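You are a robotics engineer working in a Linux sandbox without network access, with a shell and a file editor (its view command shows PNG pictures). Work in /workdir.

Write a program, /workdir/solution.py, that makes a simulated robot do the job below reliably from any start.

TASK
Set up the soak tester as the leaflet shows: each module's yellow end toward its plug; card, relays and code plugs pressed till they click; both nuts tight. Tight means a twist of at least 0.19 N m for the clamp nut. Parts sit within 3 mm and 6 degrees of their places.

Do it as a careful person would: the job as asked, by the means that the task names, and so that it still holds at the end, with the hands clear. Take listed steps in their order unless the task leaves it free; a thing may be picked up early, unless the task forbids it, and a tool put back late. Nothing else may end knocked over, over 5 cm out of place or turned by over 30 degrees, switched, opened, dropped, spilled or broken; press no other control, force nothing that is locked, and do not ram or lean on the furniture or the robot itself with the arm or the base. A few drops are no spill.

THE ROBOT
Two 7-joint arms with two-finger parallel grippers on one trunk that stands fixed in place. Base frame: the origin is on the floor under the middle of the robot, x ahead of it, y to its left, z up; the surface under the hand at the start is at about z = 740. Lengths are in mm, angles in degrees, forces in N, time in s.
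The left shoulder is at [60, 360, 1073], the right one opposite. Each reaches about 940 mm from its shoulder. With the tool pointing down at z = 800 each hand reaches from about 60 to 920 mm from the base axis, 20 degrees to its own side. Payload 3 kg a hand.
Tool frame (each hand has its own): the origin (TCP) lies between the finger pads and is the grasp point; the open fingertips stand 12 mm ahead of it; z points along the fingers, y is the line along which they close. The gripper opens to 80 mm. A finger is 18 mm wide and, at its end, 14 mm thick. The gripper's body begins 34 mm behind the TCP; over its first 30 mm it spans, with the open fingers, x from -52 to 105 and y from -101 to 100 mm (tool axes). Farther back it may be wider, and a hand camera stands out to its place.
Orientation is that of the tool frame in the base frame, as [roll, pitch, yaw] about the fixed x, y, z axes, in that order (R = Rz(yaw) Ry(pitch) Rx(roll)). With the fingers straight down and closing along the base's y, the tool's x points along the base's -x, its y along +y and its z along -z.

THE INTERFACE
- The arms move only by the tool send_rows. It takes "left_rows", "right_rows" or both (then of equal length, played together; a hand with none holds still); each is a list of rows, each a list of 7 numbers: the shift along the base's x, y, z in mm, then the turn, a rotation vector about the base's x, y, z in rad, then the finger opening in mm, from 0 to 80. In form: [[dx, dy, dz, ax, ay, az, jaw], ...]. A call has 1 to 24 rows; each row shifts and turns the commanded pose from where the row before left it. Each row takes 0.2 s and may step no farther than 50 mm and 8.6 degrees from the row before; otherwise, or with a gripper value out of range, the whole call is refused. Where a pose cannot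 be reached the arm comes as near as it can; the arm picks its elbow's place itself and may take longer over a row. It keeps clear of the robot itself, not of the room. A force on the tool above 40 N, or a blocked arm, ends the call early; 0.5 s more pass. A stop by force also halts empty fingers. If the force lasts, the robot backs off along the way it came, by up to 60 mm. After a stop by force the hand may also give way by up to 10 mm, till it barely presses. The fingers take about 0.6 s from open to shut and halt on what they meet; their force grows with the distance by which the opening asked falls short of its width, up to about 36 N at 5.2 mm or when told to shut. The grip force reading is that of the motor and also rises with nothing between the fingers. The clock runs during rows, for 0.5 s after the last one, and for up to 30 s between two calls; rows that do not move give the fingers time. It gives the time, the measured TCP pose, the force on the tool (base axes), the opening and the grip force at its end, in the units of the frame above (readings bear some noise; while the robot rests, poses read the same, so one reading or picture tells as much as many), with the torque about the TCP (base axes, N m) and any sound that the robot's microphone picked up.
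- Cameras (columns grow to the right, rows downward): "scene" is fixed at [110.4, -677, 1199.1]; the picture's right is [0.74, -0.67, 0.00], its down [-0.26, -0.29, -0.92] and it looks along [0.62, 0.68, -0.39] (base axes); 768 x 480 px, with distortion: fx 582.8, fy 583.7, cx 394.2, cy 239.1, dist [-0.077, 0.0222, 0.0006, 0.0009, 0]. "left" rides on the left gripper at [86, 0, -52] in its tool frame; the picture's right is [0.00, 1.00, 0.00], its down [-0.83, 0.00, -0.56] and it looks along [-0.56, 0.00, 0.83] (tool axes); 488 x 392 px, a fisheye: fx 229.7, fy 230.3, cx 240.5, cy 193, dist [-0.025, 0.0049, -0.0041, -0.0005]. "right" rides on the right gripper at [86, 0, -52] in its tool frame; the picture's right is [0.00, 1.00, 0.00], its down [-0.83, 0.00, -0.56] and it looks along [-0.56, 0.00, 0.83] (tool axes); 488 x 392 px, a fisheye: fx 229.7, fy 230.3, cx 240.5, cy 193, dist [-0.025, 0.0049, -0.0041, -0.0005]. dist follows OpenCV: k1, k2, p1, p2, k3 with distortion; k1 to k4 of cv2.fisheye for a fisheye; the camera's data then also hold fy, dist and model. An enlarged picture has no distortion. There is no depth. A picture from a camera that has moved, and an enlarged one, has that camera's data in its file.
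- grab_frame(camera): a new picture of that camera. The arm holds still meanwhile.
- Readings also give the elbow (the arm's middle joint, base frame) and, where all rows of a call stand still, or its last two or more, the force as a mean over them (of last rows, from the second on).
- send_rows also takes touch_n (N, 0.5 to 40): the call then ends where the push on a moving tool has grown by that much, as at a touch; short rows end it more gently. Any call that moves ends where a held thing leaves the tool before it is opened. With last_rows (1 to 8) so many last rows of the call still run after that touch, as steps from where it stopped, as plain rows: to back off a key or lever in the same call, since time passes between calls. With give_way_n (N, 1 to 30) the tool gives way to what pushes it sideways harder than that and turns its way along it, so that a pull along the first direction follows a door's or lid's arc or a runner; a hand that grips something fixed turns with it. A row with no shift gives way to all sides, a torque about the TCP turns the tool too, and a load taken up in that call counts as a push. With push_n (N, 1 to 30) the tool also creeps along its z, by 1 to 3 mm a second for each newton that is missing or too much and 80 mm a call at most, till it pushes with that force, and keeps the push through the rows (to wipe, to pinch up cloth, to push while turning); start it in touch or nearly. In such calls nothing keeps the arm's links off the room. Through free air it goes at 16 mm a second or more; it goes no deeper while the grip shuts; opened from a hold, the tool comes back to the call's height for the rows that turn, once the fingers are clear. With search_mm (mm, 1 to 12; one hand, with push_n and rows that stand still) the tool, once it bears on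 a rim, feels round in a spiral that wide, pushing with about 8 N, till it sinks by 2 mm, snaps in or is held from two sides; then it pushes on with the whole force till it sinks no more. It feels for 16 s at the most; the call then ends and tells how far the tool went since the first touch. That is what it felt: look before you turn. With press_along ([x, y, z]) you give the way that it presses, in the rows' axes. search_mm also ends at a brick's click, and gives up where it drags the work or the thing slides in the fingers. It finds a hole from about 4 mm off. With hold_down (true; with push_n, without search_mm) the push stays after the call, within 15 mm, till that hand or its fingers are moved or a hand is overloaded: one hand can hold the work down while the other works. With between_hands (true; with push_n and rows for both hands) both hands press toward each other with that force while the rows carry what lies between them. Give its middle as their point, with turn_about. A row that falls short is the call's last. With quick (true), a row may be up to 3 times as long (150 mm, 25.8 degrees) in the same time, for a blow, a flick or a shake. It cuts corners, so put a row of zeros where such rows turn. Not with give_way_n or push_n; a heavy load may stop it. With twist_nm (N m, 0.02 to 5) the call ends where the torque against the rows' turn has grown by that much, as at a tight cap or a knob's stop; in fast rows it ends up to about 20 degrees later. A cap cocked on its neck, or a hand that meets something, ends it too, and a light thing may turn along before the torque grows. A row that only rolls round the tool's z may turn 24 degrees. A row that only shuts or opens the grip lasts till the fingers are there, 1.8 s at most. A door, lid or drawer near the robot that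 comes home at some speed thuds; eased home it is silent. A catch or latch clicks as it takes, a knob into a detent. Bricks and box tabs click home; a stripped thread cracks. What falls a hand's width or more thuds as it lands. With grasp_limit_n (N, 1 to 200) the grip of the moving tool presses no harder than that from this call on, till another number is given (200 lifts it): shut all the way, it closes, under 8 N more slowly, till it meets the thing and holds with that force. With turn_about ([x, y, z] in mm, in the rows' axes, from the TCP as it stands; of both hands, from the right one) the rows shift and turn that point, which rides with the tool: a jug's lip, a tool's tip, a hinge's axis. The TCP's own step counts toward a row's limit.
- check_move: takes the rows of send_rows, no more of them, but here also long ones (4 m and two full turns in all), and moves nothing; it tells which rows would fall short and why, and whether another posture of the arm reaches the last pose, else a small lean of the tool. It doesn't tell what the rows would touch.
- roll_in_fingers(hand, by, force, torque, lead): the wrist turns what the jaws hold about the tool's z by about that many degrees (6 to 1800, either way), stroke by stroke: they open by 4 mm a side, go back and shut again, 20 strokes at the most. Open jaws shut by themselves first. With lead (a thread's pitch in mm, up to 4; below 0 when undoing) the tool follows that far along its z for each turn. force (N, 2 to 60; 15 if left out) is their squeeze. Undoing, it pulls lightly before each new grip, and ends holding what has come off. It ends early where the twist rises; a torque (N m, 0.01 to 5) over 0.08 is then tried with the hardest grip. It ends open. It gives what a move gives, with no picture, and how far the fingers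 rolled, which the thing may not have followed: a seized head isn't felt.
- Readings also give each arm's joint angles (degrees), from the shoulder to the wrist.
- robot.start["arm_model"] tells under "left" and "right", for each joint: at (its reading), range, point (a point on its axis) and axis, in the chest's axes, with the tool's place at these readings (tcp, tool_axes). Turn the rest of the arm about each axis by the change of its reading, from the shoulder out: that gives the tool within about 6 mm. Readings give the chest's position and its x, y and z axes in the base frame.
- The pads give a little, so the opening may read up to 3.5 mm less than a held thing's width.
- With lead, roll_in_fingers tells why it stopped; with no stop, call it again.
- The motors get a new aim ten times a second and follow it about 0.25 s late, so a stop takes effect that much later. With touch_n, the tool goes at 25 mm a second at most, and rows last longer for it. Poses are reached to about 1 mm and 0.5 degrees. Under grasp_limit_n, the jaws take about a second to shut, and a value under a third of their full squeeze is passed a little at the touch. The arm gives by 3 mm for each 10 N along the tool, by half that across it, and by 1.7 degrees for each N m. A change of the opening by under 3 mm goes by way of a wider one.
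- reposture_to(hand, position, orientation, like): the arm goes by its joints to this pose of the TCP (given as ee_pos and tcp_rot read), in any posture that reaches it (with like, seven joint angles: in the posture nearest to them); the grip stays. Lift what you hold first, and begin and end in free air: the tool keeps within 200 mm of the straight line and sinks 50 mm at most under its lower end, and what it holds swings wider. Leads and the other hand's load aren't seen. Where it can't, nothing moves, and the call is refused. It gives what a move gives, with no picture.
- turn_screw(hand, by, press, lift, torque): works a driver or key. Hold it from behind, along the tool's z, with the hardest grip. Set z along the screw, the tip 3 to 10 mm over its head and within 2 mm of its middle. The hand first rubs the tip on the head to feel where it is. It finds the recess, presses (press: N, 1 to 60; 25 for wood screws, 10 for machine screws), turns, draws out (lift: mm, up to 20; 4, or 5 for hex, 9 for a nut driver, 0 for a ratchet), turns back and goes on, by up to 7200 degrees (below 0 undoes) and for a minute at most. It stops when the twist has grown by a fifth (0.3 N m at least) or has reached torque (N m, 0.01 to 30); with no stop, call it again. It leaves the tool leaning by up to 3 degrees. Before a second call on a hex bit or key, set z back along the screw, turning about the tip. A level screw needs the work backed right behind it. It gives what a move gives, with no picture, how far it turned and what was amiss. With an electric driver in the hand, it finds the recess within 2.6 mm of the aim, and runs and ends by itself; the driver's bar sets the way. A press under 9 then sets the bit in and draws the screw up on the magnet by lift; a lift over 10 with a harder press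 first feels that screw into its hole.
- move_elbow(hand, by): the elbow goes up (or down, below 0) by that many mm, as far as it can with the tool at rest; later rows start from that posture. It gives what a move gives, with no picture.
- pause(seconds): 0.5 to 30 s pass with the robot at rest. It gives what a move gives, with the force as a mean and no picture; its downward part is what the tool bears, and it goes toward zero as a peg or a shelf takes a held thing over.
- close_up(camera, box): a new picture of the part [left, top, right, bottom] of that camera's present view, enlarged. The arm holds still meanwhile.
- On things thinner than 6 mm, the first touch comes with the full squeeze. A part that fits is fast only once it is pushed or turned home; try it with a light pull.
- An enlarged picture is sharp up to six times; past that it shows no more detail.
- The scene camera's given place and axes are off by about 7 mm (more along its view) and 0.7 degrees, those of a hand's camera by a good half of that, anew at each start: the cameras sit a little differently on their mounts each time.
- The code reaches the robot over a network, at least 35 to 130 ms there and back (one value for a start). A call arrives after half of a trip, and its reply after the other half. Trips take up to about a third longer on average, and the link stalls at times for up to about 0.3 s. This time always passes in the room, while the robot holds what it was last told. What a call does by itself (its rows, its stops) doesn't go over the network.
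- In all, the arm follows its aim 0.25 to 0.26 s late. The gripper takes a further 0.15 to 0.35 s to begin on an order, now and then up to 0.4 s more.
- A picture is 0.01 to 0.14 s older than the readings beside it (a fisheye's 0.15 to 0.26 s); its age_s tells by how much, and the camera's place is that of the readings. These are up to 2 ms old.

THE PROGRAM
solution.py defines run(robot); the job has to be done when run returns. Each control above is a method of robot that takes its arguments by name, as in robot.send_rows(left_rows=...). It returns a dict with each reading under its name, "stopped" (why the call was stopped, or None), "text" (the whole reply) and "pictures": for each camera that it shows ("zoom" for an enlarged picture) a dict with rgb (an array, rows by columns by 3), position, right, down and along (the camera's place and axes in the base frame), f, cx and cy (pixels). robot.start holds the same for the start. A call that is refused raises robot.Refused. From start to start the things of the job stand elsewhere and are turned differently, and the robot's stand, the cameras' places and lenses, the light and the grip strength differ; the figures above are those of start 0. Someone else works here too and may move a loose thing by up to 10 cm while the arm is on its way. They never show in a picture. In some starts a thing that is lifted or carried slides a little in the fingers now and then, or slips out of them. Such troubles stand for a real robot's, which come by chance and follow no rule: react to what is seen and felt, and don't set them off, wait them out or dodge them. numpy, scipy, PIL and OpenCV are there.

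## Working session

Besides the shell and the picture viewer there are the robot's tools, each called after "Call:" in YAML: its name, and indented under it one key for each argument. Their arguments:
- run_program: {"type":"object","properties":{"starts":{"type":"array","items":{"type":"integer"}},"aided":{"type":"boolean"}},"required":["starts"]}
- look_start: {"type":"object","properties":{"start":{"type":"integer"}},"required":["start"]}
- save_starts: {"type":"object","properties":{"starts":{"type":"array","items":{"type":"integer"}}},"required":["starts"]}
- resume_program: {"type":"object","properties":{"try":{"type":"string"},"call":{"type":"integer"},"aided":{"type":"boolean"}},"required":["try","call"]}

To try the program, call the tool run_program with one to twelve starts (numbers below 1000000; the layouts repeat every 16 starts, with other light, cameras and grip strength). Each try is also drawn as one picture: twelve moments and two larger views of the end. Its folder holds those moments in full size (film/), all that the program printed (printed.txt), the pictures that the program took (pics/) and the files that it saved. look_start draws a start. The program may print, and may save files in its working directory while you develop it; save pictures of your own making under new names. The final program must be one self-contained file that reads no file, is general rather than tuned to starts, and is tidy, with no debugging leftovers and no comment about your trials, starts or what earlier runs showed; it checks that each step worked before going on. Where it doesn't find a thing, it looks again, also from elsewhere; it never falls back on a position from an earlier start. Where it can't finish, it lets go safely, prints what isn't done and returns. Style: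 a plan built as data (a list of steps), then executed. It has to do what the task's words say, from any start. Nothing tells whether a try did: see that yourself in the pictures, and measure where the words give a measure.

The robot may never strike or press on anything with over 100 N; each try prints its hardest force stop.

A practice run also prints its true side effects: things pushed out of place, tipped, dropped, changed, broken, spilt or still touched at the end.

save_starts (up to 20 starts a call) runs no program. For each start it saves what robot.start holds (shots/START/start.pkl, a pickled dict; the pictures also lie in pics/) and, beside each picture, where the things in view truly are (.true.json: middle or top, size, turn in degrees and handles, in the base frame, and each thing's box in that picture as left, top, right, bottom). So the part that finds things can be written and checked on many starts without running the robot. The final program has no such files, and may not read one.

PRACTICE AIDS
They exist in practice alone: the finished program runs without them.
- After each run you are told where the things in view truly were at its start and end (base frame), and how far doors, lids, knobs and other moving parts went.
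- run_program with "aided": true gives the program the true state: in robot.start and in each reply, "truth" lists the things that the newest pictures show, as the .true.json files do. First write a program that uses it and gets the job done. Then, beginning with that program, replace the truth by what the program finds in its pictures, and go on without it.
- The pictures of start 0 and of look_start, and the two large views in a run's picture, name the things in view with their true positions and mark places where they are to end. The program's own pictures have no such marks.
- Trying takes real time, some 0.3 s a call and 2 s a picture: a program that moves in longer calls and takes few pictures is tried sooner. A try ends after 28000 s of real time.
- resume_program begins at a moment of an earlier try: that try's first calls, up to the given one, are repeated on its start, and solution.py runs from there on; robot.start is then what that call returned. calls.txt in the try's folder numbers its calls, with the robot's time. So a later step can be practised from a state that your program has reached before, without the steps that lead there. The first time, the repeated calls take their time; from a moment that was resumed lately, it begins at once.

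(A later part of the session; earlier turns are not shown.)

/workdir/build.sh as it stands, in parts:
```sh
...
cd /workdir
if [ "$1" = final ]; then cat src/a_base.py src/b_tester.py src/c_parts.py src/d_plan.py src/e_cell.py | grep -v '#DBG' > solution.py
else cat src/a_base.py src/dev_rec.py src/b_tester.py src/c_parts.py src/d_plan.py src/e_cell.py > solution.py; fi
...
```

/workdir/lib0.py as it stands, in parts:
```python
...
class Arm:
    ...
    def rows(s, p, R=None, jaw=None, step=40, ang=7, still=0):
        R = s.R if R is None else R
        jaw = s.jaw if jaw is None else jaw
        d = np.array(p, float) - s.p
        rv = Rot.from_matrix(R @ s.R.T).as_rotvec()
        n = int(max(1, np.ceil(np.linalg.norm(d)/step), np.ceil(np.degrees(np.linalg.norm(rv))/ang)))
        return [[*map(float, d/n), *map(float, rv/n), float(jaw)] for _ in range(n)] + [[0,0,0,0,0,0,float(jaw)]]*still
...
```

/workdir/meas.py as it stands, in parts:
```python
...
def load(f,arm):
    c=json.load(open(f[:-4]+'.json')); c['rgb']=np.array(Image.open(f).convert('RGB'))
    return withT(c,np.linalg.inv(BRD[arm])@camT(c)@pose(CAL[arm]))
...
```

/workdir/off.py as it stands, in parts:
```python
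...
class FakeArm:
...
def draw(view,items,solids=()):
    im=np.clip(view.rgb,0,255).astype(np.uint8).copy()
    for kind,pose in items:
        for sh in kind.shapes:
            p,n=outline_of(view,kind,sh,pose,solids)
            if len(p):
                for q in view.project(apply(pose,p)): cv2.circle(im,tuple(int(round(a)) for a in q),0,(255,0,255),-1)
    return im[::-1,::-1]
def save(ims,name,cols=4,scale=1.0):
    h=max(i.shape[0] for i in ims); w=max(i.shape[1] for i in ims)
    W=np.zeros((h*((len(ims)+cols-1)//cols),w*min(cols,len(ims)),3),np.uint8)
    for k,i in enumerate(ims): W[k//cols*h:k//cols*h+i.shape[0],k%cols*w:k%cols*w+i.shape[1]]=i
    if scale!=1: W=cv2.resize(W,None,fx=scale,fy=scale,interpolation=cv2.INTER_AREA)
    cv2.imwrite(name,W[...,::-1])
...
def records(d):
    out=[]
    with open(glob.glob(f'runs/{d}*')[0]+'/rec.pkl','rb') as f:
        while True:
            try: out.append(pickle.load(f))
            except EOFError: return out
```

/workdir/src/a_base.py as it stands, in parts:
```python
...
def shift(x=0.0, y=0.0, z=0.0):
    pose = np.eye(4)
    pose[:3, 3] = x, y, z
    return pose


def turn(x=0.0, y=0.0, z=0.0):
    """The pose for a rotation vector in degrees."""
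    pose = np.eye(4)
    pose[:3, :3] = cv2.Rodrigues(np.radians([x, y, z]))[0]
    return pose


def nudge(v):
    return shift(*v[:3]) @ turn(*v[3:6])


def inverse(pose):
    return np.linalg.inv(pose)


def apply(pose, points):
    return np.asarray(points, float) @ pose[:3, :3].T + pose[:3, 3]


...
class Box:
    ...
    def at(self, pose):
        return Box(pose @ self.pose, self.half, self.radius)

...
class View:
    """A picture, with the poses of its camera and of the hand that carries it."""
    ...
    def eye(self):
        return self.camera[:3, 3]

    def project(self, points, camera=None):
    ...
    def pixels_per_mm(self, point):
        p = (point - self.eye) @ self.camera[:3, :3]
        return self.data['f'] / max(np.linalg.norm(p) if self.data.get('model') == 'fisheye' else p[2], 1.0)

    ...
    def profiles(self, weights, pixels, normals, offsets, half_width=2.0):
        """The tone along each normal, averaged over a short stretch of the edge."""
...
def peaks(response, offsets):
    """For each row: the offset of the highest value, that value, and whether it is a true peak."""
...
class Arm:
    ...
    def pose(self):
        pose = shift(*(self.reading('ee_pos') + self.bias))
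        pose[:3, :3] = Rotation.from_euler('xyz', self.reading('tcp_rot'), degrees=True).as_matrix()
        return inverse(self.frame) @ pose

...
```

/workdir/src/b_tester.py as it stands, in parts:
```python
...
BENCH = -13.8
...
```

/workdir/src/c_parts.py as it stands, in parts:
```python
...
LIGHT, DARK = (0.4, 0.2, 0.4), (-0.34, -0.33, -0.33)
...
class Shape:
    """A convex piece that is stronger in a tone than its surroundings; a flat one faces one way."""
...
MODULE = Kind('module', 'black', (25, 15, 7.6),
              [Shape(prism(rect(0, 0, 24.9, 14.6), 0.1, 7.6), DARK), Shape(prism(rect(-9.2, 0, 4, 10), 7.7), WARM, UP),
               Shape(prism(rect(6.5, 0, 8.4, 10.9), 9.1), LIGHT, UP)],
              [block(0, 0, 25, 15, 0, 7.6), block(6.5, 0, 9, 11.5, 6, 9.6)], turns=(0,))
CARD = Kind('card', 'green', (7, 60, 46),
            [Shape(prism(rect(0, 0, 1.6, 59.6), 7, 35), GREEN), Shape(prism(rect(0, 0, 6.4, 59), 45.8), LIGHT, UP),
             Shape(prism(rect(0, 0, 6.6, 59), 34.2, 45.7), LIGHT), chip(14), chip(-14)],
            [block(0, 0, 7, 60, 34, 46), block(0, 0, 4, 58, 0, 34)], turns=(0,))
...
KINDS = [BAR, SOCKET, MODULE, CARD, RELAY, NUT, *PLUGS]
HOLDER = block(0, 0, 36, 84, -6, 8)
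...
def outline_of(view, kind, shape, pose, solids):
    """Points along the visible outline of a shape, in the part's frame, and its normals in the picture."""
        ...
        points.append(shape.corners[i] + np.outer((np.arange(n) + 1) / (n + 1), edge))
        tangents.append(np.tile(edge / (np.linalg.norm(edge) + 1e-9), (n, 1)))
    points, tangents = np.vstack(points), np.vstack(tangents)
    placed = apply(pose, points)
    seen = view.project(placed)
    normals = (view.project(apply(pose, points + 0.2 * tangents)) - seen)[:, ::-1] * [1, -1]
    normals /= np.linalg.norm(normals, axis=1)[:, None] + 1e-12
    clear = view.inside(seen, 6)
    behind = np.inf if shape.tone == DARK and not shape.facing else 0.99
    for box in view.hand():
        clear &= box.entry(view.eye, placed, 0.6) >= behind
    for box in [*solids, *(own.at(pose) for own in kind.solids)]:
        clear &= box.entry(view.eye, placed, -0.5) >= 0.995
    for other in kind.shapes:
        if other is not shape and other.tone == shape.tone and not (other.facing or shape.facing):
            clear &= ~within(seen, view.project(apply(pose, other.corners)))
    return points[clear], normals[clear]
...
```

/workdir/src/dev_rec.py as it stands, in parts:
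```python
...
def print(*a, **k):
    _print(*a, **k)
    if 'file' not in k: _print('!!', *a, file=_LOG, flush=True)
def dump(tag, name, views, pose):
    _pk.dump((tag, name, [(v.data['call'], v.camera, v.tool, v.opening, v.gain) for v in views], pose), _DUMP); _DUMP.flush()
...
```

Call:
run_program:
  starts: [0]

```text
start 0: the program crashed; ended at 973 s after 545 calls; force stops 0; side effects: none; picture: runs/012_start0/film.png
truly, at the start (base frame, mm): test socket middle [614.0, 19.0, 745.0], turned -75.0 degrees; test socket middle [685.0, 115.0, 745.0], turned -122.0 degrees; test socket middle [823.0, 154.0, 745.0], turned -64.0 degrees; test socket middle [688.0, 200.0, 745.0], turned -62.0 degrees; reference module middle [620.0, 279.0, 744.0], turned -121.0 degrees; reference module middle [790.0, 374.0, 744.0], turned -111.0 degrees; reference module middle [740.0, 274.0, 744.0], turned -57.0 degrees; reference module middle [683.0, 350.0, 744.0], turned -99.0 degrees; clamp bar middle [913.0, 123.0, 757.0], turned -82.0 degrees; logger card middle [903.0, -392.0, 769.0], turned -111.0 degrees; relay middle [743.0, -256.0, 750.0], turned -107.0 degrees; relay middle [792.0, -270.0, 750.0], turned -82.0 degrees; relay middle [671.0, -253.0, 750.0], turned -86.0 degrees; relay middle [835.0, -330.0, 750.0], turned -73.0 degrees; code plug middle [597.0, -299.0, 748.0], turned -85.0 degrees; code plug middle [645.0, -131.0, 748.0], turned -115.0 degrees
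truly, at the end (base frame, mm): test socket middle [780.0, 21.0, 759.0], turned -90.0 degrees; test socket middle [780.0, -74.0, 759.0], turned -90.0 degrees; test socket middle [780.0, -122.0, 759.0], turned -90.0 degrees; test socket middle [780.0, -26.0, 759.0], turned 90.0 degrees; reference module middle [777.0, -27.0, 768.0], turned -88.0 degrees; reference module middle [776.0, -74.0, 768.0], turned -90.0 degrees; reference module middle [779.0, -122.0, 766.0], turned -90.0 degrees; reference module middle [779.0, 22.0, 768.0], turned -90.0 degrees; clamp bar middle [913.0, 123.0, 757.0], turned -82.0 degrees; logger card middle [846.0, -50.0, 779.0], turned -91.0 degrees; relay middle [820.0, -74.0, 764.0], turned -91.0 degrees; relay middle [820.0, -122.0, 765.0], turned -90.0 degrees; relay middle [820.0, 22.0, 764.0], turned -90.0 degrees; relay middle [820.0, -26.0, 764.0], turned -90.0 degrees; code plug middle [738.0, 22.0, 763.0], turned -90.0 degrees; code plug middle [738.0, -26.0, 763.0], turned -90.0 degrees
socket 1: the socket is not where it was
yellow plug: no click was heard
white plug: no click was heard
Traceback (most recent call last):
  File "solution.py", line 1360, in carry_out
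    self.seat(leg)
    ~~~~~~~~~^^^^^
  File "solution.py", line 1323, in seat
    self.press_home(seat)
    ~~~~~~~~~~~~~~~^^^^^^
  File "solution.py", line 1305, in press_home
    raise Trouble('no click was heard')
<run_path>.Trouble: no click was heard

During handling of the above exception, another exception occurred:

Traceback (most recent call last):
  File "solution.py", line 1380, in run
    if not cell.carry_out(step):
           ~~~~~~~~~~~~~~^^^^^^
  File "solution.py", line 1366, in carry_out
    self.recover()
    ~~~~~~~~~~~~^^
  File "solution.py", line 1342, in recover
    self.set_down(load.leg.part.pose)
    ~~~~~~~~~~~~~^^^^^^^^^^^^^^^^^^^^
  File "solution.py", line 1268, in set_down
    self.travel(arm, shift(z=9) @ goal @ inverse(load.held))
    ~~~~~~~~~~~^^^^^^^^^^^^^^^^^^^^^^^^^^^^^^^^^^^^^^^^^^^^^
  File "solution.py", line 1090, in travel
    arm.move(*(b for a, b in zip(stops, stops[1:]) if gap(a, b) > 0.1 or b is goal), step=25 if load else 40, jaw=jaw)
    ~~~~~~~~^^^^^^^^^^^^^^^^^^^^^^^^^^^^^^^^^^^^^^^^^^^^^^^^^^^^^^^^^^^^^^^^^^^^^^^^^^^^^^^^^^^^^^^^^^^^^^^^^^^^^^^^^^
  File "solution.py", line 362, in move
    raise Trouble(f'the {self.name} arm was stopped: {stopped}')
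<run_path>.Trouble: the right arm was stopped: stopped in row 15 (right hand): the held thing left the tool; the commanded pose is now the measured one
```

```bash
cd /workdir && sed -e 's/  */ /g' runs/012_start0/log.txt | grep -v '^ seen [12]' | cut -c1-170
```

```text
left [780.15 -50.67 753.23] [ 0.06 0.09 -0.16] [0.52 2.98 6.11] [ 0.08 -0.21 0.08] 0.15
overhang 0.67
right [779.78 -50.63 754.45] [-0.03 0.02 -0.2 ] [ 0.09 -2.21 1.17] [-0.16 -0.02 -0.1 ] 0.1
overhang 0.32
survey 0 {'white plug': 1} [array([276.54, -7.89])]
socket 1 call 62 left final 3.5 [-93.09 249.97] 28 grip 32 [-6. 0. 16.14] [ 0. -8. 0.]
 seen 3 [0.01 0.01 0.01] 0.65 z -13.6
!! socket 1: the socket is not where it was
TROUBLE call 69 [-98.31 248.58 22.6 ] 
survey 0 {'white plug': 1} [array([276.54, -7.89])]
socket 1 call 89 left final 3.6 [-166.08 68.2 ] 15 grip 32 [-6. 0. 16.14] [ 0. -8. 0.]
 seen 3 [-0.02 0.01 -0.16] 1.0 z -14.1
 grip 31.2 [ 0.05 0.11 -0.04] [ 0.05 -0.04 -0.16] 1.0
 hand [ 0. -0.03 0.06] across -0.05 [-0.07 0. 0.03] 1.0 31.2
 over (0, 0) [ 0.17 -0.43] left 0.33 of 0.0 [ 0.08 -0.44] [-2.6 1. 3.4] 
 seated [-0.43 -0.15 0.81] [-0.03 0.1 -0.01] 0.99
socket 2 call 110 left final 14.1 [-86.92 308.15] -139 grip 46 [ 0. 0. 19.89] [-24. 24. 88.]
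 seen 3 [-0.13 -0.02 -0.22] 1.0 z -14.1
 grip 45.3 [-0.01 0.08 -0.14] [ 0.04 -0.02 0.17] 1.0
 hand [ 0.15 0. -0.09] across -0.01 [0.08 0.31 0.15] 1.0 45.3
 over (0, 0) [-0.13 -0.1 ] left 2.62 of 2.75 [-0.42 0.09] [-0.6 0.2 0.5] 
 seated [ 0.2 -0.13 1.15] [-0.29 -0.48 0.11] 1.0
socket 3 call 131 right final 15.3 [-94.87 164.82] -32 grip 46 [ 0. 6. 18.14] [ 6. -6. 90.]
 seen 3 [0.15 0.16 0.21] 0.89 z -13.7
 grip 45.2 [ 0.02 0.2 -0.04] [ 0.05 -0.05 -0.01] 0.98
 hand [ 0.09 -0.01 0.01] across -0.07 [ 0.14 -0.05 0.12] 0.92 45.2
 over (0, 0) [0.64 0.15] left 2.41 of 2.0 [-0.16 0.05] [0.6 0.1 0.4] 
 seated [ 0.24 -0.83 1.03] [-0.26 -0.19 -0.12] 1.0
socket 4 call 152 left via [-190. 60.] 2.2 [ 41.9 203.59] 26 grip 32 [ 0. 0. 15.6] [ 0. -4. 0.]
 seen 3 [ 0.11 -0.04 -0.13] 1.0 z -13.9
 grip 31.5 [ 0.03 0.1 -0.06] [ 0.03 -0.03 -0.1 ] 1.0
 hand [0.12 0.02 1.35] across -1.16 [-0.07 -0.32 0.05] 0.99 31.2
 SLID
 down -0.17
socket 4 call 170 right final 8.1 [-190. 60.] 0 grip 46 [ 0. 0. 17.6] [ 3. -3. 90.]
 seen 3 [-0.06 -0.08 -0.51] 0.99 z -13.7
 grip 45.5 [-0.05 0.26 -0.12] [ 0.23 -0.01 -0.15] 0.99
 hand [ 0.11 -0.01 -0. ] across -0.06 [ 0.12 -0.05 0.11] 0.8 45.5
 over (0, 0) [-0.34 0.36] left 1.36 of 1.75 [-0.04 -0.04] [-0.2 -0.2 0.2] 
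 seated [ 0. -0.77 0.96] [-0.17 -0.21 0.05] 0.99
module 1 call 191 left final 8.1 [-97.91 399.12] -9 grip 15 [ 0. 0. 14.8] [ 0. -4. 0.]
 seen 3 [-0.03 -0.11 0.27] 0.92 z -14.7
 grip 14.4 [-0.14 0.12 -0.2 ] [ 0.02 -0. 0.21] 0.98
 hand [ 0.18 0.03 -0.14] across 0.01 [ 0.02 0.03 -0.21] 0.91 14.3
 over (0, 0) [-0.45 0.08] left 3.18 of 2.6 [-0.15 0.18] [-0.3 -0.9 -0.3] 
 seated [-0.42 0.02 1.54] [-0.28 5.67 -0.41] 0.94
module 2 call 213 left final 9.1 [-160.66 328.9 ] -32 grip 15 [ 0. 0. 15.81] [ 0. -12. 0.]
 seen 3 [-0.12 -0.23 0.06] 0.91 z -15.1
 grip 13.9 [-0.34 0.09 -0.48] [-0. 0.07 -0.08] 0.59
 hand [-0.37 -0.06 0.31] across -0.03 [ 0.09 -0.44 -0.05] 0.9 13.9
 over (0, 0) [-0.46 0.65] left 3.05 of 2.6 [-1.35 -0.15] [-0.6 -0.3 0.1] 
 seated [-0.99 -0.12 1.23] [-0.32 5.71 1.61] 0.93
module 3 call 234 left final 12.3 [ 8.35 423.42] -21 grip 15 [ 0. 0. 16.88] [ 0. -25. 0.]
 seen 3 [-0.19 -0.05 0.37] 0.95 z -14.5
 grip 13.9 [-0.26 0.12 -0.34] [0.02 0.07 0. ] 0.86
 hand [-3.15 -0.26 1.38] across 0.87 [ 0.1 -4.37 -0.31] 0.69 13.9
 SLID
 over (0, 0) [-0.67 -0.27] left 2.62 of 2.0 [-0.57 -0.67] [-0.1 -0.5 2.4] 
 seated [-0.68 -0.23 1.86] [-0.8 1.54 0.25] 0.67
module 4 call 255 left via [-190. 60.] 3.5 [-40.95 323.25] 33 grip 15 [ 0. 0. 14.2] [0. 0. 0.]
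 seen 3 [-0.04 0.02 0.42] 0.88 z -14.4
 grip 14.2 [-0.04 0.19 -0.07] [ 0.06 -0.01 -0.17] 0.95
 hand [-0.23 -0.01 0.15] across 0.01 [ 0.18 -0.3 0.06] 0.9 14.1
 down -0.3
module 4 call 272 right final 7.8 [-190. 60.] 0 grip 15 [ 0. 0. 14.2] [0. 0. 0.]
 seen 3 [ 0.01 -0.04 0.1 ] 0.94 z -14.1
 grip 14.1 [-0.08 0.31 -0.14] [0.02 0.04 0.08] 0.76
 hand [-0.39 -0.02 0.25] across 0.02 [ 0.05 -0.28 -0.19] 0.93 14.1
 over (0, 0) [-0.47 -0.58] left 2.7 of 2.6 [ 0.13 -0.77] [1. 1.4 2.2] 
 seated [0.34 0.12 0.33] [-0.17 -0.68 -0.03] 0.83
card call 293 right final 3.2 [ 125.8 -342.44] -19 grip 60 [ 0. 0. 42.35] [ 0. -20. 0.]
 seen 3 [0.07 0.4 0.15] 0.77 z -7.9
 grip 59.7 [-0.03 0.02 -0.08] [ 0.43 0. -0.87] 0.75
 hand [ 0.26 -0.04 -0.11] across -0.09 [0.19 1.03 0.31] 0.78 59.7
 over (0, 0) [-0.19 -0.3 ] left 7.79 of 0.0 [0.11 0.7 ] [1.2 0.7 1.3] 
 over (1.1, 0) [-0.09 0.22] left 0.9 of 0.0 [0.41 0.43] [ 0.7 -0.2 3.5] 
 press 15 -0.01 snap
 seated [2.03 0.38 0.71] [ 0.04 -4.19 -0.69] 0.97
relay 1 call 318 right final 10.8 [-108.08 -203.72] 4 grip 22 [ 0. 0. 24.68] [ 0. -25. 0.]
 seen 3 [ 0.02 -0.14 -0.02] 1.0 z -13.8
 grip 21.2 [-0.03 0.32 -0.1 ] [-0. 0.01 -0.01] 0.57
 hand [ 0.12 0.01 -0.13] across 0.03 [-0.02 -3.02 0. ] 0.78 21.2
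 SLID
 over (0, 0) [0.18 0.1 ] left 2.58 of 0.0 [-0.32 0.2 ] [-3.6 -3.5 7.8] 
 press 15 0.38 snap
 seated [-1.62 0.46 0.87] [ 0.19 2.73 -0.06] 0.98
relay 2 call 339 right final 4.1 [ 55.71 -280.25] 17 grip 22 [ 0. 0. 20.02] [ 0. -16. 0.]
 seen 3 [-0.04 -0.07 -0.11] 0.99 z -13.4
 grip 21.3 [-0.06 0.33 -0.12] [-0. -0.01 0.05] 1.0
 hand [ 0.03 -0.03 0.05] across -0.05 [-0.01 -0.19 -0.07] 1.0 21.3
 over (0, 0) [0.2 0.28] left 7.45 of 0.0 [-0.8 0.28] [-0.3 -1.3 -1.6] 
 over (1.1, 0) [0.1 0.28] left 7.15 of 0.0 [1.1 0.49] [ 0. -0.2 0.8] 
 over (-1.1, 0) [-0.4 -0.42] left 3.45 of 0.0 [0.6 0.48] [ 0.6 -0.5 6.6] 
 press 15 0.25 snap
 seated [-1.4 0.3 0.58] [-0.05 0.39 -0.32] 0.98
relay 3 call 368 right final 5.5 [ -36.1 -206.62] -18 grip 22 [ 0. 0. 24.02] [ 0. -16. 0.]
 seen 3 [-0.23 0.09 -0.02] 0.85 z -13.8
 grip 21.4 [-0.18 0.34 -0.27] [-0.07 0.01 0.14] 0.88
 hand [-0.11 0. 0.22] across -0.1 [-0.11 1.52 -0.09] 1.0 21.3
 over (0, 0) [0.11 0.41] left 2.94 of 0.0 [0.31 0.32] [-2.7 -1.3 6.5] 
 press 15 0.04 snap
 seated [-1.05 0.3 0.73] [ 0.06 0.67 -0.83] 0.97
relay 4 call 389 right final 6.1 [ 11.99 -220.14] 9 grip 22 [ 0. 0. 24.02] [ 0. -16. 0.]
 seen 3 [ 0. 0. -0.] 1.0 z -13.9
 grip 21.0 [-0.01 0.29 -0. ] [0. 0. 0.02] 1.0
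 hand [ 0.12 -0.01 -0.05] across -0.04 [-0.08 0.08 -0.05] 1.0 21.0
 over (0, 0) [ 0.13 -0.24] left 0.99 of 0.0 [0.23 0.26] [-2. -0.8 5.8] snap
 seated [-1.2 0.22 1.54] [-0.14 0.76 -0.33] 0.98
yellow plug call 409 right final 0.6 [-182.4 -249.62] 6 grip 15 [ 0. 0. 16.] [0. 0. 0.]
 seen 3 [-0.05 0.02 -0.47] 0.88 z -13.9
 grip 14.2 [-0.19 0.09 -0.35] [ 0.25 -0.01 -0.52] 1.0
 hand [ 2.13 0.47 -1.79] across 0.27 [-0.1 -5.78 -0.08] 0.86 14.2
 SLID
 over (0, 0) [0.53 0.04] left 8.27 of 0.0 [ 1.13 -0.36] [0.6 0.7 1.4] 
 over (1.1, 0) [-0.07 0.25] left 8.38 of 0.0 [1.73 0.36] [-0.9 0.9 1.3] 
 over (-1.1, 0) [-0.27 -0.08] left 2.45 of 0.0 [-0.07 0.42] [-0.9 0.1 6.4] 
 press 15 2.86 
 press 22 2.85 
 press 30 2.77 
!! yellow plug: no click was heard
TROUBLE call 438 [-40.44 72.34 17.01] 
 hand [-0.77 -0.14 1.19] across -0.55 [ 0.02 -3.93 -0.02] 1.0 14.2
 SLID
 down 1.92
survey 0 {} [array([276.54, -7.89])]
yellow plug call 463 right final 0.6 [-183.79 -249.63] 3 grip 15 [ 0. 0. 16.] [0. 0. 0.]
 seen 3 [ 0.07 0.01 -0.7 ] 0.89 z -14.1
 grip 14.4 [-0.19 0.02 -0.39] [ 0.08 -0.01 -0.18] 1.0
 hand [ 0.76 -0. -0.51] across -0.01 [-0.11 -0.16 -0.07] 0.97 14.4
 over (0, 0) [-0.01 -0.33] left 0.25 of 0.0 [-0.21 -0.13] [-3.2 -3.8 5.4] snap
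 seated [-1.37 -0.01 1.69] [-0.05 -1.42 0.04] 1.0
red plug call 485 left final 0.7 [-134.37 -81.71] -23 grip 15 [ 0. 0. 16.] [0. 0. 0.]
 seen 3 [-0.01 -0. 0.01] 0.89 z -13.7
 grip 14.5 [ 0.17 -0.15 0.17] [-0.02 0.01 -0.01] 0.95
 hand [ 0.43 0.09 -0.39] across 0.07 [-0.17 4.23 0.06] 0.95 14.5
 SLID
 over (0, 0) [0.61 0.02] left 7.77 of 0.0 [ 1.11 -0.18] [-0.1 -0.7 0.8] 
 over (1.1, 0) [-0.09 -0.38] left 7.67 of 0.0 [ 0.81 -0.58] [-0.2 0.4 0.6] 
 over (-1.1, 0) [-1.19 -0.19] left 0.66 of 0.0 [ 0.12 -0.19] [ 2.4 -2. 3.2] snap
 seated [-1.09 0.19 1.29] [-0.21 -1.66 -0.05] 1.0
white plug call 514 right final 0.6 [-144.42 -370.88] 16 grip 15 [ 0. 0. 16.] [0. 0. 0.]
 seen 3 [ 0.02 -0.16 -0.44] 0.88 z -13.7
 grip 14.2 [-0.09 -0.02 -0.17] [ 0.01 -0. -0.07] 0.6
 hand [ 2.77 -0.15 -1.61] across -0.27 [-0.36 -5.92 0.13] 0.88 14.2
 SLID
 over (0, 0) [ 0.04 -0.02] left 8.72 of 0.0 [ 0.24 -0.12] [1.1 0.7 1.3] 
 over (1.1, 0) [0.74 0.79] left 8.72 of 0.0 [1.74 0.79] [0.4 0.2 1.7] 
 over (-1.1, 0) [-0.15 -0.32] left 3.09 of 0.0 [-0.55 -0.12] [-1.8 -1.2 2.2] 
 press 15 2.91 
 press 22 2.79 
 press 30 2.17 
!! white plug: no click was heard
TROUBLE call 543 [-39.58 -23.62 16.93] 
```

```bash
cd /workdir && cat >> off.py <<'EOF'
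def pic(R,i):
    p=list(R[i][2]['pictures'].values())[0]
    return {**p,'rgb':cv2.imdecode(p['rgb'],1)}
KN={k.name:k for k in KINDS}
def dumps(d,R=None):
    R=R or records(d); out=[]
    with open(glob.glob(f'runs/{d}*')[0]+'/dump.pkl','rb') as f:
        while True:
            try: tag,name,vs,pose=pickle.load(f)
            except EOFError: return out
            views=[]
            for call,cam,tool,op,gain in vs:
                v=View(pic(R,call),FakeArm(np.eye(4),np.eye(4),gain,op)); v.camera,v.tool=cam,tool; v.call=call; v.arm=R[call][1]['camera']; views.append(v)
            out.append((tag,KN[name],views,pose))
EOF
cat > t.py <<'EOF'
from off import *
D=dumps('012'); ims=[]
for tag,k,vs,p in D:
    if k is MODULE and tag!='take': ims.append(draw(vs[0],[(k,p)]))
save(ims[:6]+ims[7:],'pics/a.png',4,0.8)
EOF
python t.py
```

```text
(no output)
```

View /workdir/pics/a.png

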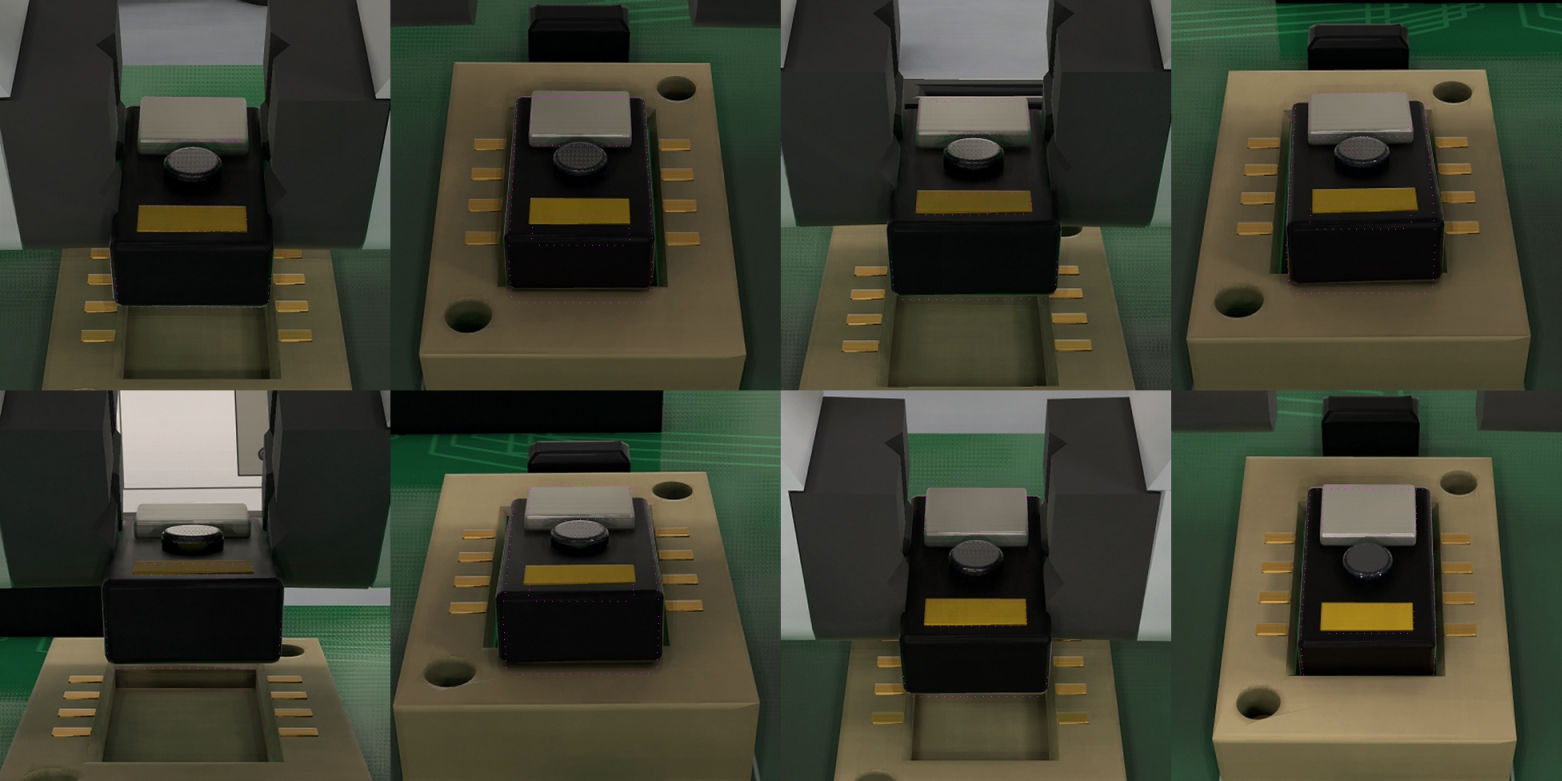

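```bash
cd /workdir && python - <<'EOF'
s=open('src/c_parts.py').read()
s=s.replace('''    behind = np.inf if''','''    if shape.tone == DARK:
        clear &= placed[:, 2] > BENCH + 2.5
    behind = np.inf if''')
open('src/c_parts.py','w').write(s)
EOF
cat > bundle.py <<'EOF'
from off import *
import sys, copy
from scipy.sparse import lil_matrix
def groups(dirs, names):
    G=[]
    for d in dirs:
        D=dumps(d)
        for n,(tag,k,vs,p) in enumerate(D):
            if tag=='take' and k.name in names:
                g=dict(kind=k,pose=p,views=vs[:3],hand=[vs[3]])
                if n+1<len(D) and D[n+1][0]=='hand':
                    h=D[n+1][2][0]
                    g['air']=h; g['move']=h.tool@inverse(vs[3].tool)
                G.append(g)
    return G
def bundle(G, free, use_air=True, iters=3):
    """free: list of (shape, comp) comp: cx cy cz sx sy z0 z1"""
    th=np.zeros(len(free)); base={id(g['kind']):copy.deepcopy(g['kind'].shapes) for g in G}
    def warp(kind,si,P,th):
        c=base[id(kind)][si].corners; lo,hi=c.min(0),c.max(0); u=(P-lo)/np.maximum(hi-lo,1e-6); Q=P.copy()
        sj=si-(len(kind.shapes)-len(G[0]['kind'].shapes))
        for t,(s,comp) in zip(th,free):
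            if sj not in (s if isinstance(s,tuple) else (s,)): continue
            if comp[0]=='c': Q[:,'xyz'.index(comp[1])]+=t
            elif comp[0]=='s': a='xyz'.index(comp[1]); Q[:,a]+=t*(u[:,a]-.5)
            elif comp=='z0': Q[:,2]+=t*(1-u[:,2])
            elif comp=='z1': Q[:,2]+=t*u[:,2]
        return Q
    X=np.zeros((len(G),8))
    def poses(g,x):
        p=g['pose']@nudge([*x[:3],x[6],x[7],x[3]]); out=[(v,p) for v in g['views']]
        if use_air and 'air' in g:
            t=g['hand'][0].tool; h=Cell_centred(g['kind'],inverse(t)@p)
            out.append((g['air'],g['air'].tool@shift(0,x[4],0)@turn(z=x[5])@h))
        return out
    for it,reach in enumerate((1,.7,.5)[:iters]):
        obs=[]
        for gi,g in enumerate(G):
            k=g['kind']
            for vi,(v,p) in enumerate(poses(g,X[gi])):
                for si,sh in enumerate(base[id(k)]):
                    kk=copy.copy(k); kk.shapes=[Shape(warp(k,j,s.corners,th),s.tone,s.facing) for j,s in enumerate(base[id(k)])]
                    pts,nn=outline_of(v,kk,kk.shapes[si],p,[HOLDER.at(p)] if k is CARD and vi<3 else [])
                    if len(pts)<2: continue
                    sc=v.pixels_per_mm(p[:3,3]); span=max(reach*sc,2); off=np.arange(-span-4,span+4.1,.5); px=v.project(apply(p,pts))
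                    fall=-2*gaussian_filter1d(v.profiles(sh.tone,px,nn,off),2.4,axis=1,order=1); fall=np.sqrt(np.maximum(fall,0))*np.exp(-.25*(off/span)**2)
                    o,h,tr=peaks(fall[:,7:-7],off[7:-7]); ok=tr&(h>1.3)
                    b=pts.copy()
                    for _ in range(4): b=b+pts-warp(k,si,b,th)
                    obs.append((gi,vi,si,b[ok],nn[ok],(px+nn*o[:,None])[ok],sc,len(ok)))
        def f(v):
            t=v[:len(free)]; x=v[len(free):].reshape(-1,8); PP=[poses(g,x[i]) for i,g in enumerate(G)]
            r=[((PP[gi][vi][0].project(apply(PP[gi][vi][1],warp(G[gi]['kind'],si,b,t)))-q)*nn).sum(1)/sc for gi,vi,si,b,nn,q,sc,_ in obs if len(b)]
            return np.concatenate(r+[.3*t,(x*[.02,.02,.02,.02,.2,.2,*([.02 if G[0]['kind'] is CARD else 5]*2)]).ravel()])
        n=sum(len(o[3]) for o in obs); S=lil_matrix((n+len(free)+X.size,len(free)+X.size),dtype=int); a=0
        for o in obs: S[a:a+len(o[3]),:len(free)]=1; S[a:a+len(o[3]),len(free)+8*o[0]:len(free)+8*o[0]+8]=1; a+=len(o[3])
        for j in range(len(free)+X.size): S[n+j,j]=1
        r=least_squares(f,np.r_[th,X.ravel()],loss='cauchy',f_scale=.1,jac_sparsity=S,max_nfev=12,diff_step=None,x_scale=1.)
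        th=r.x[:len(free)]; X=r.x[len(free):].reshape(-1,8)
    k=G[0]['kind']
    print(k.name,len(G),'med',np.median(np.abs(r.fun[:n])).round(3),'z',np.array([(g['pose']@nudge([*x[:3],0,0,0]))[2,3] for g,x in zip(G,X)]).round(1),'dx',X[:,0].round(1))
    for si,s in enumerate(base[id(k)]):
        c=warp(k,si,s.corners,th); print('   ',si,'centre',((c.min(0)+c.max(0))/2)[:2],'size',np.ptp(c,axis=0)[:2],'z',c[:,2].min().round(2),c[:,2].max().round(2))
    return X
def Cell_centred(kind,held):
    middle = apply(held, kind.box.pose[:3, 3]); side = held[:3, np.abs(held[1, :3]).argmax()]; side = side * np.sign(side[1])
    return shift(middle[0], 0, middle[2]) @ turn(*np.degrees(np.cross(side, [0, 1, 0]))) @ shift(*-middle) @ held
FREE={'module':[(0,'sx'),(0,'sy'),(0,'z1'),(1,'cx'),(1,'cz'),(1,'sx'),(1,'sy'),(2,'cx'),(2,'cz'),(2,'sx'),(2,'sy')],
 'socket':[(0,'sx'),(0,'sy'),(0,'z1'),((1,2),'cz'),((1,2),'sx'),((1,2),'sy')],
 'relay':[(0,'sx'),(0,'sy'),(0,'z1'),(1,'cz'),(1,'sx'),(1,'sy')],
 'plug':[(0,'sx'),(0,'sy'),(0,'z1'),(1,'sx'),(1,'sy'),(1,'z0'),(1,'z1')],
 'card':[(0,'sy'),(1,'sx'),(1,'sy'),(1,'cz'),(2,'sx'),(2,'sy'),(2,'z0'),((3,4),'cx'),((3,4),'cz'),((3,4),'sy'),((3,4),'sz')],
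 'nut':[(0,'sx'),(0,'sy'),(0,'z0'),(1,'cz'),(1,'sx'),(1,'sy')]}
if __name__=='__main__':
    dirs=sys.argv[2:]
    for name in sys.argv[1].split(','):
        G=groups(dirs,[name] if name!='plug' else ['red plug','yellow plug','blue plug'])[:14]
        if G: bundle(G,FREE[name])
EOF
time python bundle.py module,socket,relay,plug 012
cat > t.py <<'EOF'
from off import *
R=records('012'); n=0
for i,(name,kw,r) in enumerate(R):
    if name!='send_rows' or i<62: continue
    arm='left' if 'left_rows' in kw else 'right'; rows=np.array(kw[arm+'_rows']); d=rows[:,:3].sum(0)
    j=i-1
    while arm+'_ee_pos' not in R[j][2]: j-=1
    a=np.array(r[arm+'_ee_pos'])-R[j][2][arm+'_ee_pos']
    if -3.9<d[2]<-1 and np.abs(d[:2]).max()<2 and n<36: n+=1; print(i,arm[0],len(rows),'cmd',d,'got',a)
EOF
python t.py
```

```text
module 5 med 0.067 z [-14.7 -14.9 -14.5 -14.5 -14. ] dx [ 0.1 -0.   0.2  0.1 -0. ]
    0 centre [0. 0.] size [25.19 14.61] z 0.1 7.01
    1 centre [-9.21  0.  ] size [ 4.05 10.06] z 7.74 7.74
    2 centre [6.31 0.  ] size [ 8.76 10.75] z 9.21 9.21
socket 5 med 0.06 z [-14.1 -14.1 -13.8 -14.1 -13.6] dx [ 0.1 -0.  -0.1  0.2  0.1]
    0 centre [0. 0.] size [45.92 31.93] z 0.1 10.86
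    1 centre [ 18.  -11.5] size [4.8  4.84] z 10.85 10.85
    2 centre [-18.   11.5] size [4.8  4.84] z 10.85 10.85
relay 4 med 0.059 z [-13.6 -13.3 -13.7 -13.7] dx [-0.1 -0.  -0.  -0. ]
    0 centre [0. 0.] size [13.73 21.75] z 0.1 19.65
    1 centre [0. 0.] size [ 7.12 14.11] z 19.97 19.97
yellow plug 3 med 0.066 z [-13.9 -13.8 -14.1] dx [ 0.  -0.   0.2]
    0 centre [0. 0.] size [11.09 14.66] z 0.1 16.97
    1 centre [0. 0.] size [11.8  15.32] z 10.78 15.62
104 l 4 cmd [ 0.43 -0.77 -3.62] got [ 1.1 -1.3 -3.7]
105 l 3 cmd [-0.67  0.53 -1.72] got [-0.6  0.3 -1.8]
106 l 3 cmd [-0.07  0.23 -1.52] got [ 0.1 -0.2 -0.9]
125 l 4 cmd [ 0.54 -0.5  -2.92] got [ 0.5 -0.5 -2.4]
126 l 4 cmd [ 0.03 -0.   -2.32] got [-0.1 -0.2 -2.8]
127 l 3 cmd [ 0.13  0.2  -1.12] got [ 0.   0.1 -1.3]
146 r 4 cmd [-0.54 -0.55 -2.91] got [-0.7 -0.5 -3. ]
147 r 3 cmd [ 0.16 -0.05 -1.71] got [ 0.  -0.3 -2.6]
167 l 4 cmd [-0.61 -1.54 -3.41] got [-0.5 -2.1 -3.3]
185 r 4 cmd [ 0.94  0.54 -3.06] got [ 1.6  0.7 -3. ]
186 r 3 cmd [-0.66 -0.16 -1.86] got [-0.7 -0.1 -1. ]
187 r 4 cmd [ 0.04 -0.06 -2.46] got [-0.3  0.3 -2.5]
207 l 4 cmd [ 0.46 -0.18 -3.39] got [ 0.9 -0.7 -3.9]
208 l 3 cmd [-0.44  0.52 -1.29] got [-0.6  0.7 -1.1]
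209 l 3 cmd [ 0.15 -0.18 -1.79] got [-0.3 -0.1 -1.7]
210 l 3 cmd [-0.  0. -3.] got [ 0.3  0.1 -2.5]
228 l 4 cmd [-0.74  0.64 -3.25] got [-1.2  1.1 -3.8]
229 l 3 cmd [ 0.46 -0.46 -1.25] got [ 1.  -0.7 -1. ]
230 l 3 cmd [-0.54  0.24 -1.85] got [-1.   0.9 -1.9]
231 l 3 cmd [-0.  0. -3.] got [-0.9 -0.8 -2.5]
250 l 4 cmd [ 0.47  0.26 -2.52] got [ 0.7  0.8 -2.3]
251 l 3 cmd [-0.23 -0.53 -1.82] got [-0.9 -0.8 -2. ]
252 l 4 cmd [-0.01  0.   -3.6 ] got [ 0.1 -0.4 -2.8]
287 r 4 cmd [ 0.47 -0.52 -3.4 ] got [ 0.8 -1.1 -3.4]
288 r 3 cmd [-0.33  0.58 -1.8 ] got [-0.1  0.9 -1.6]
289 r 3 cmd [-0.23 -0.32 -1.8 ] got [-0.7 -0.9 -2.2]
290 r 3 cmd [-0. -0. -3.] got [ 0.6 -0.2 -2.5]
307 r 4 cmd [-0.91 -0.8  -2.79] got [-1.5 -0.7 -2.3]
308 r 4 cmd [ 0.59 -0.1  -2.29] got [ 1.4 -1.  -2.4]
309 r 3 cmd [-0.81  0.9  -1.49] got [-1.   0.6 -1.3]
313 r 3 cmd [-0.01 -0.02 -1.69] got [-0.1  0.2 -1.4]
332 r 4 cmd [ 0.62 -0.4  -3.08] got [ 0.4 -0.8 -3.5]
333 r 3 cmd [ 0.22  0.4  -1.38] got [ 0.9  0.8 -1. ]
334 r 4 cmd [-0.68 -0.4  -1.98] got [-0.5 -0.3 -1.5]
353 r 4 cmd [ 0.6  -1.08 -2.95] got [ 0.9 -0.8 -2.9]
354 r 3 cmd [-0.3  -0.28 -1.85] got [ 0.1 -1.5 -1.6]
real	0m26.022s
user	0m22.215s
sys	0m3.954s
```

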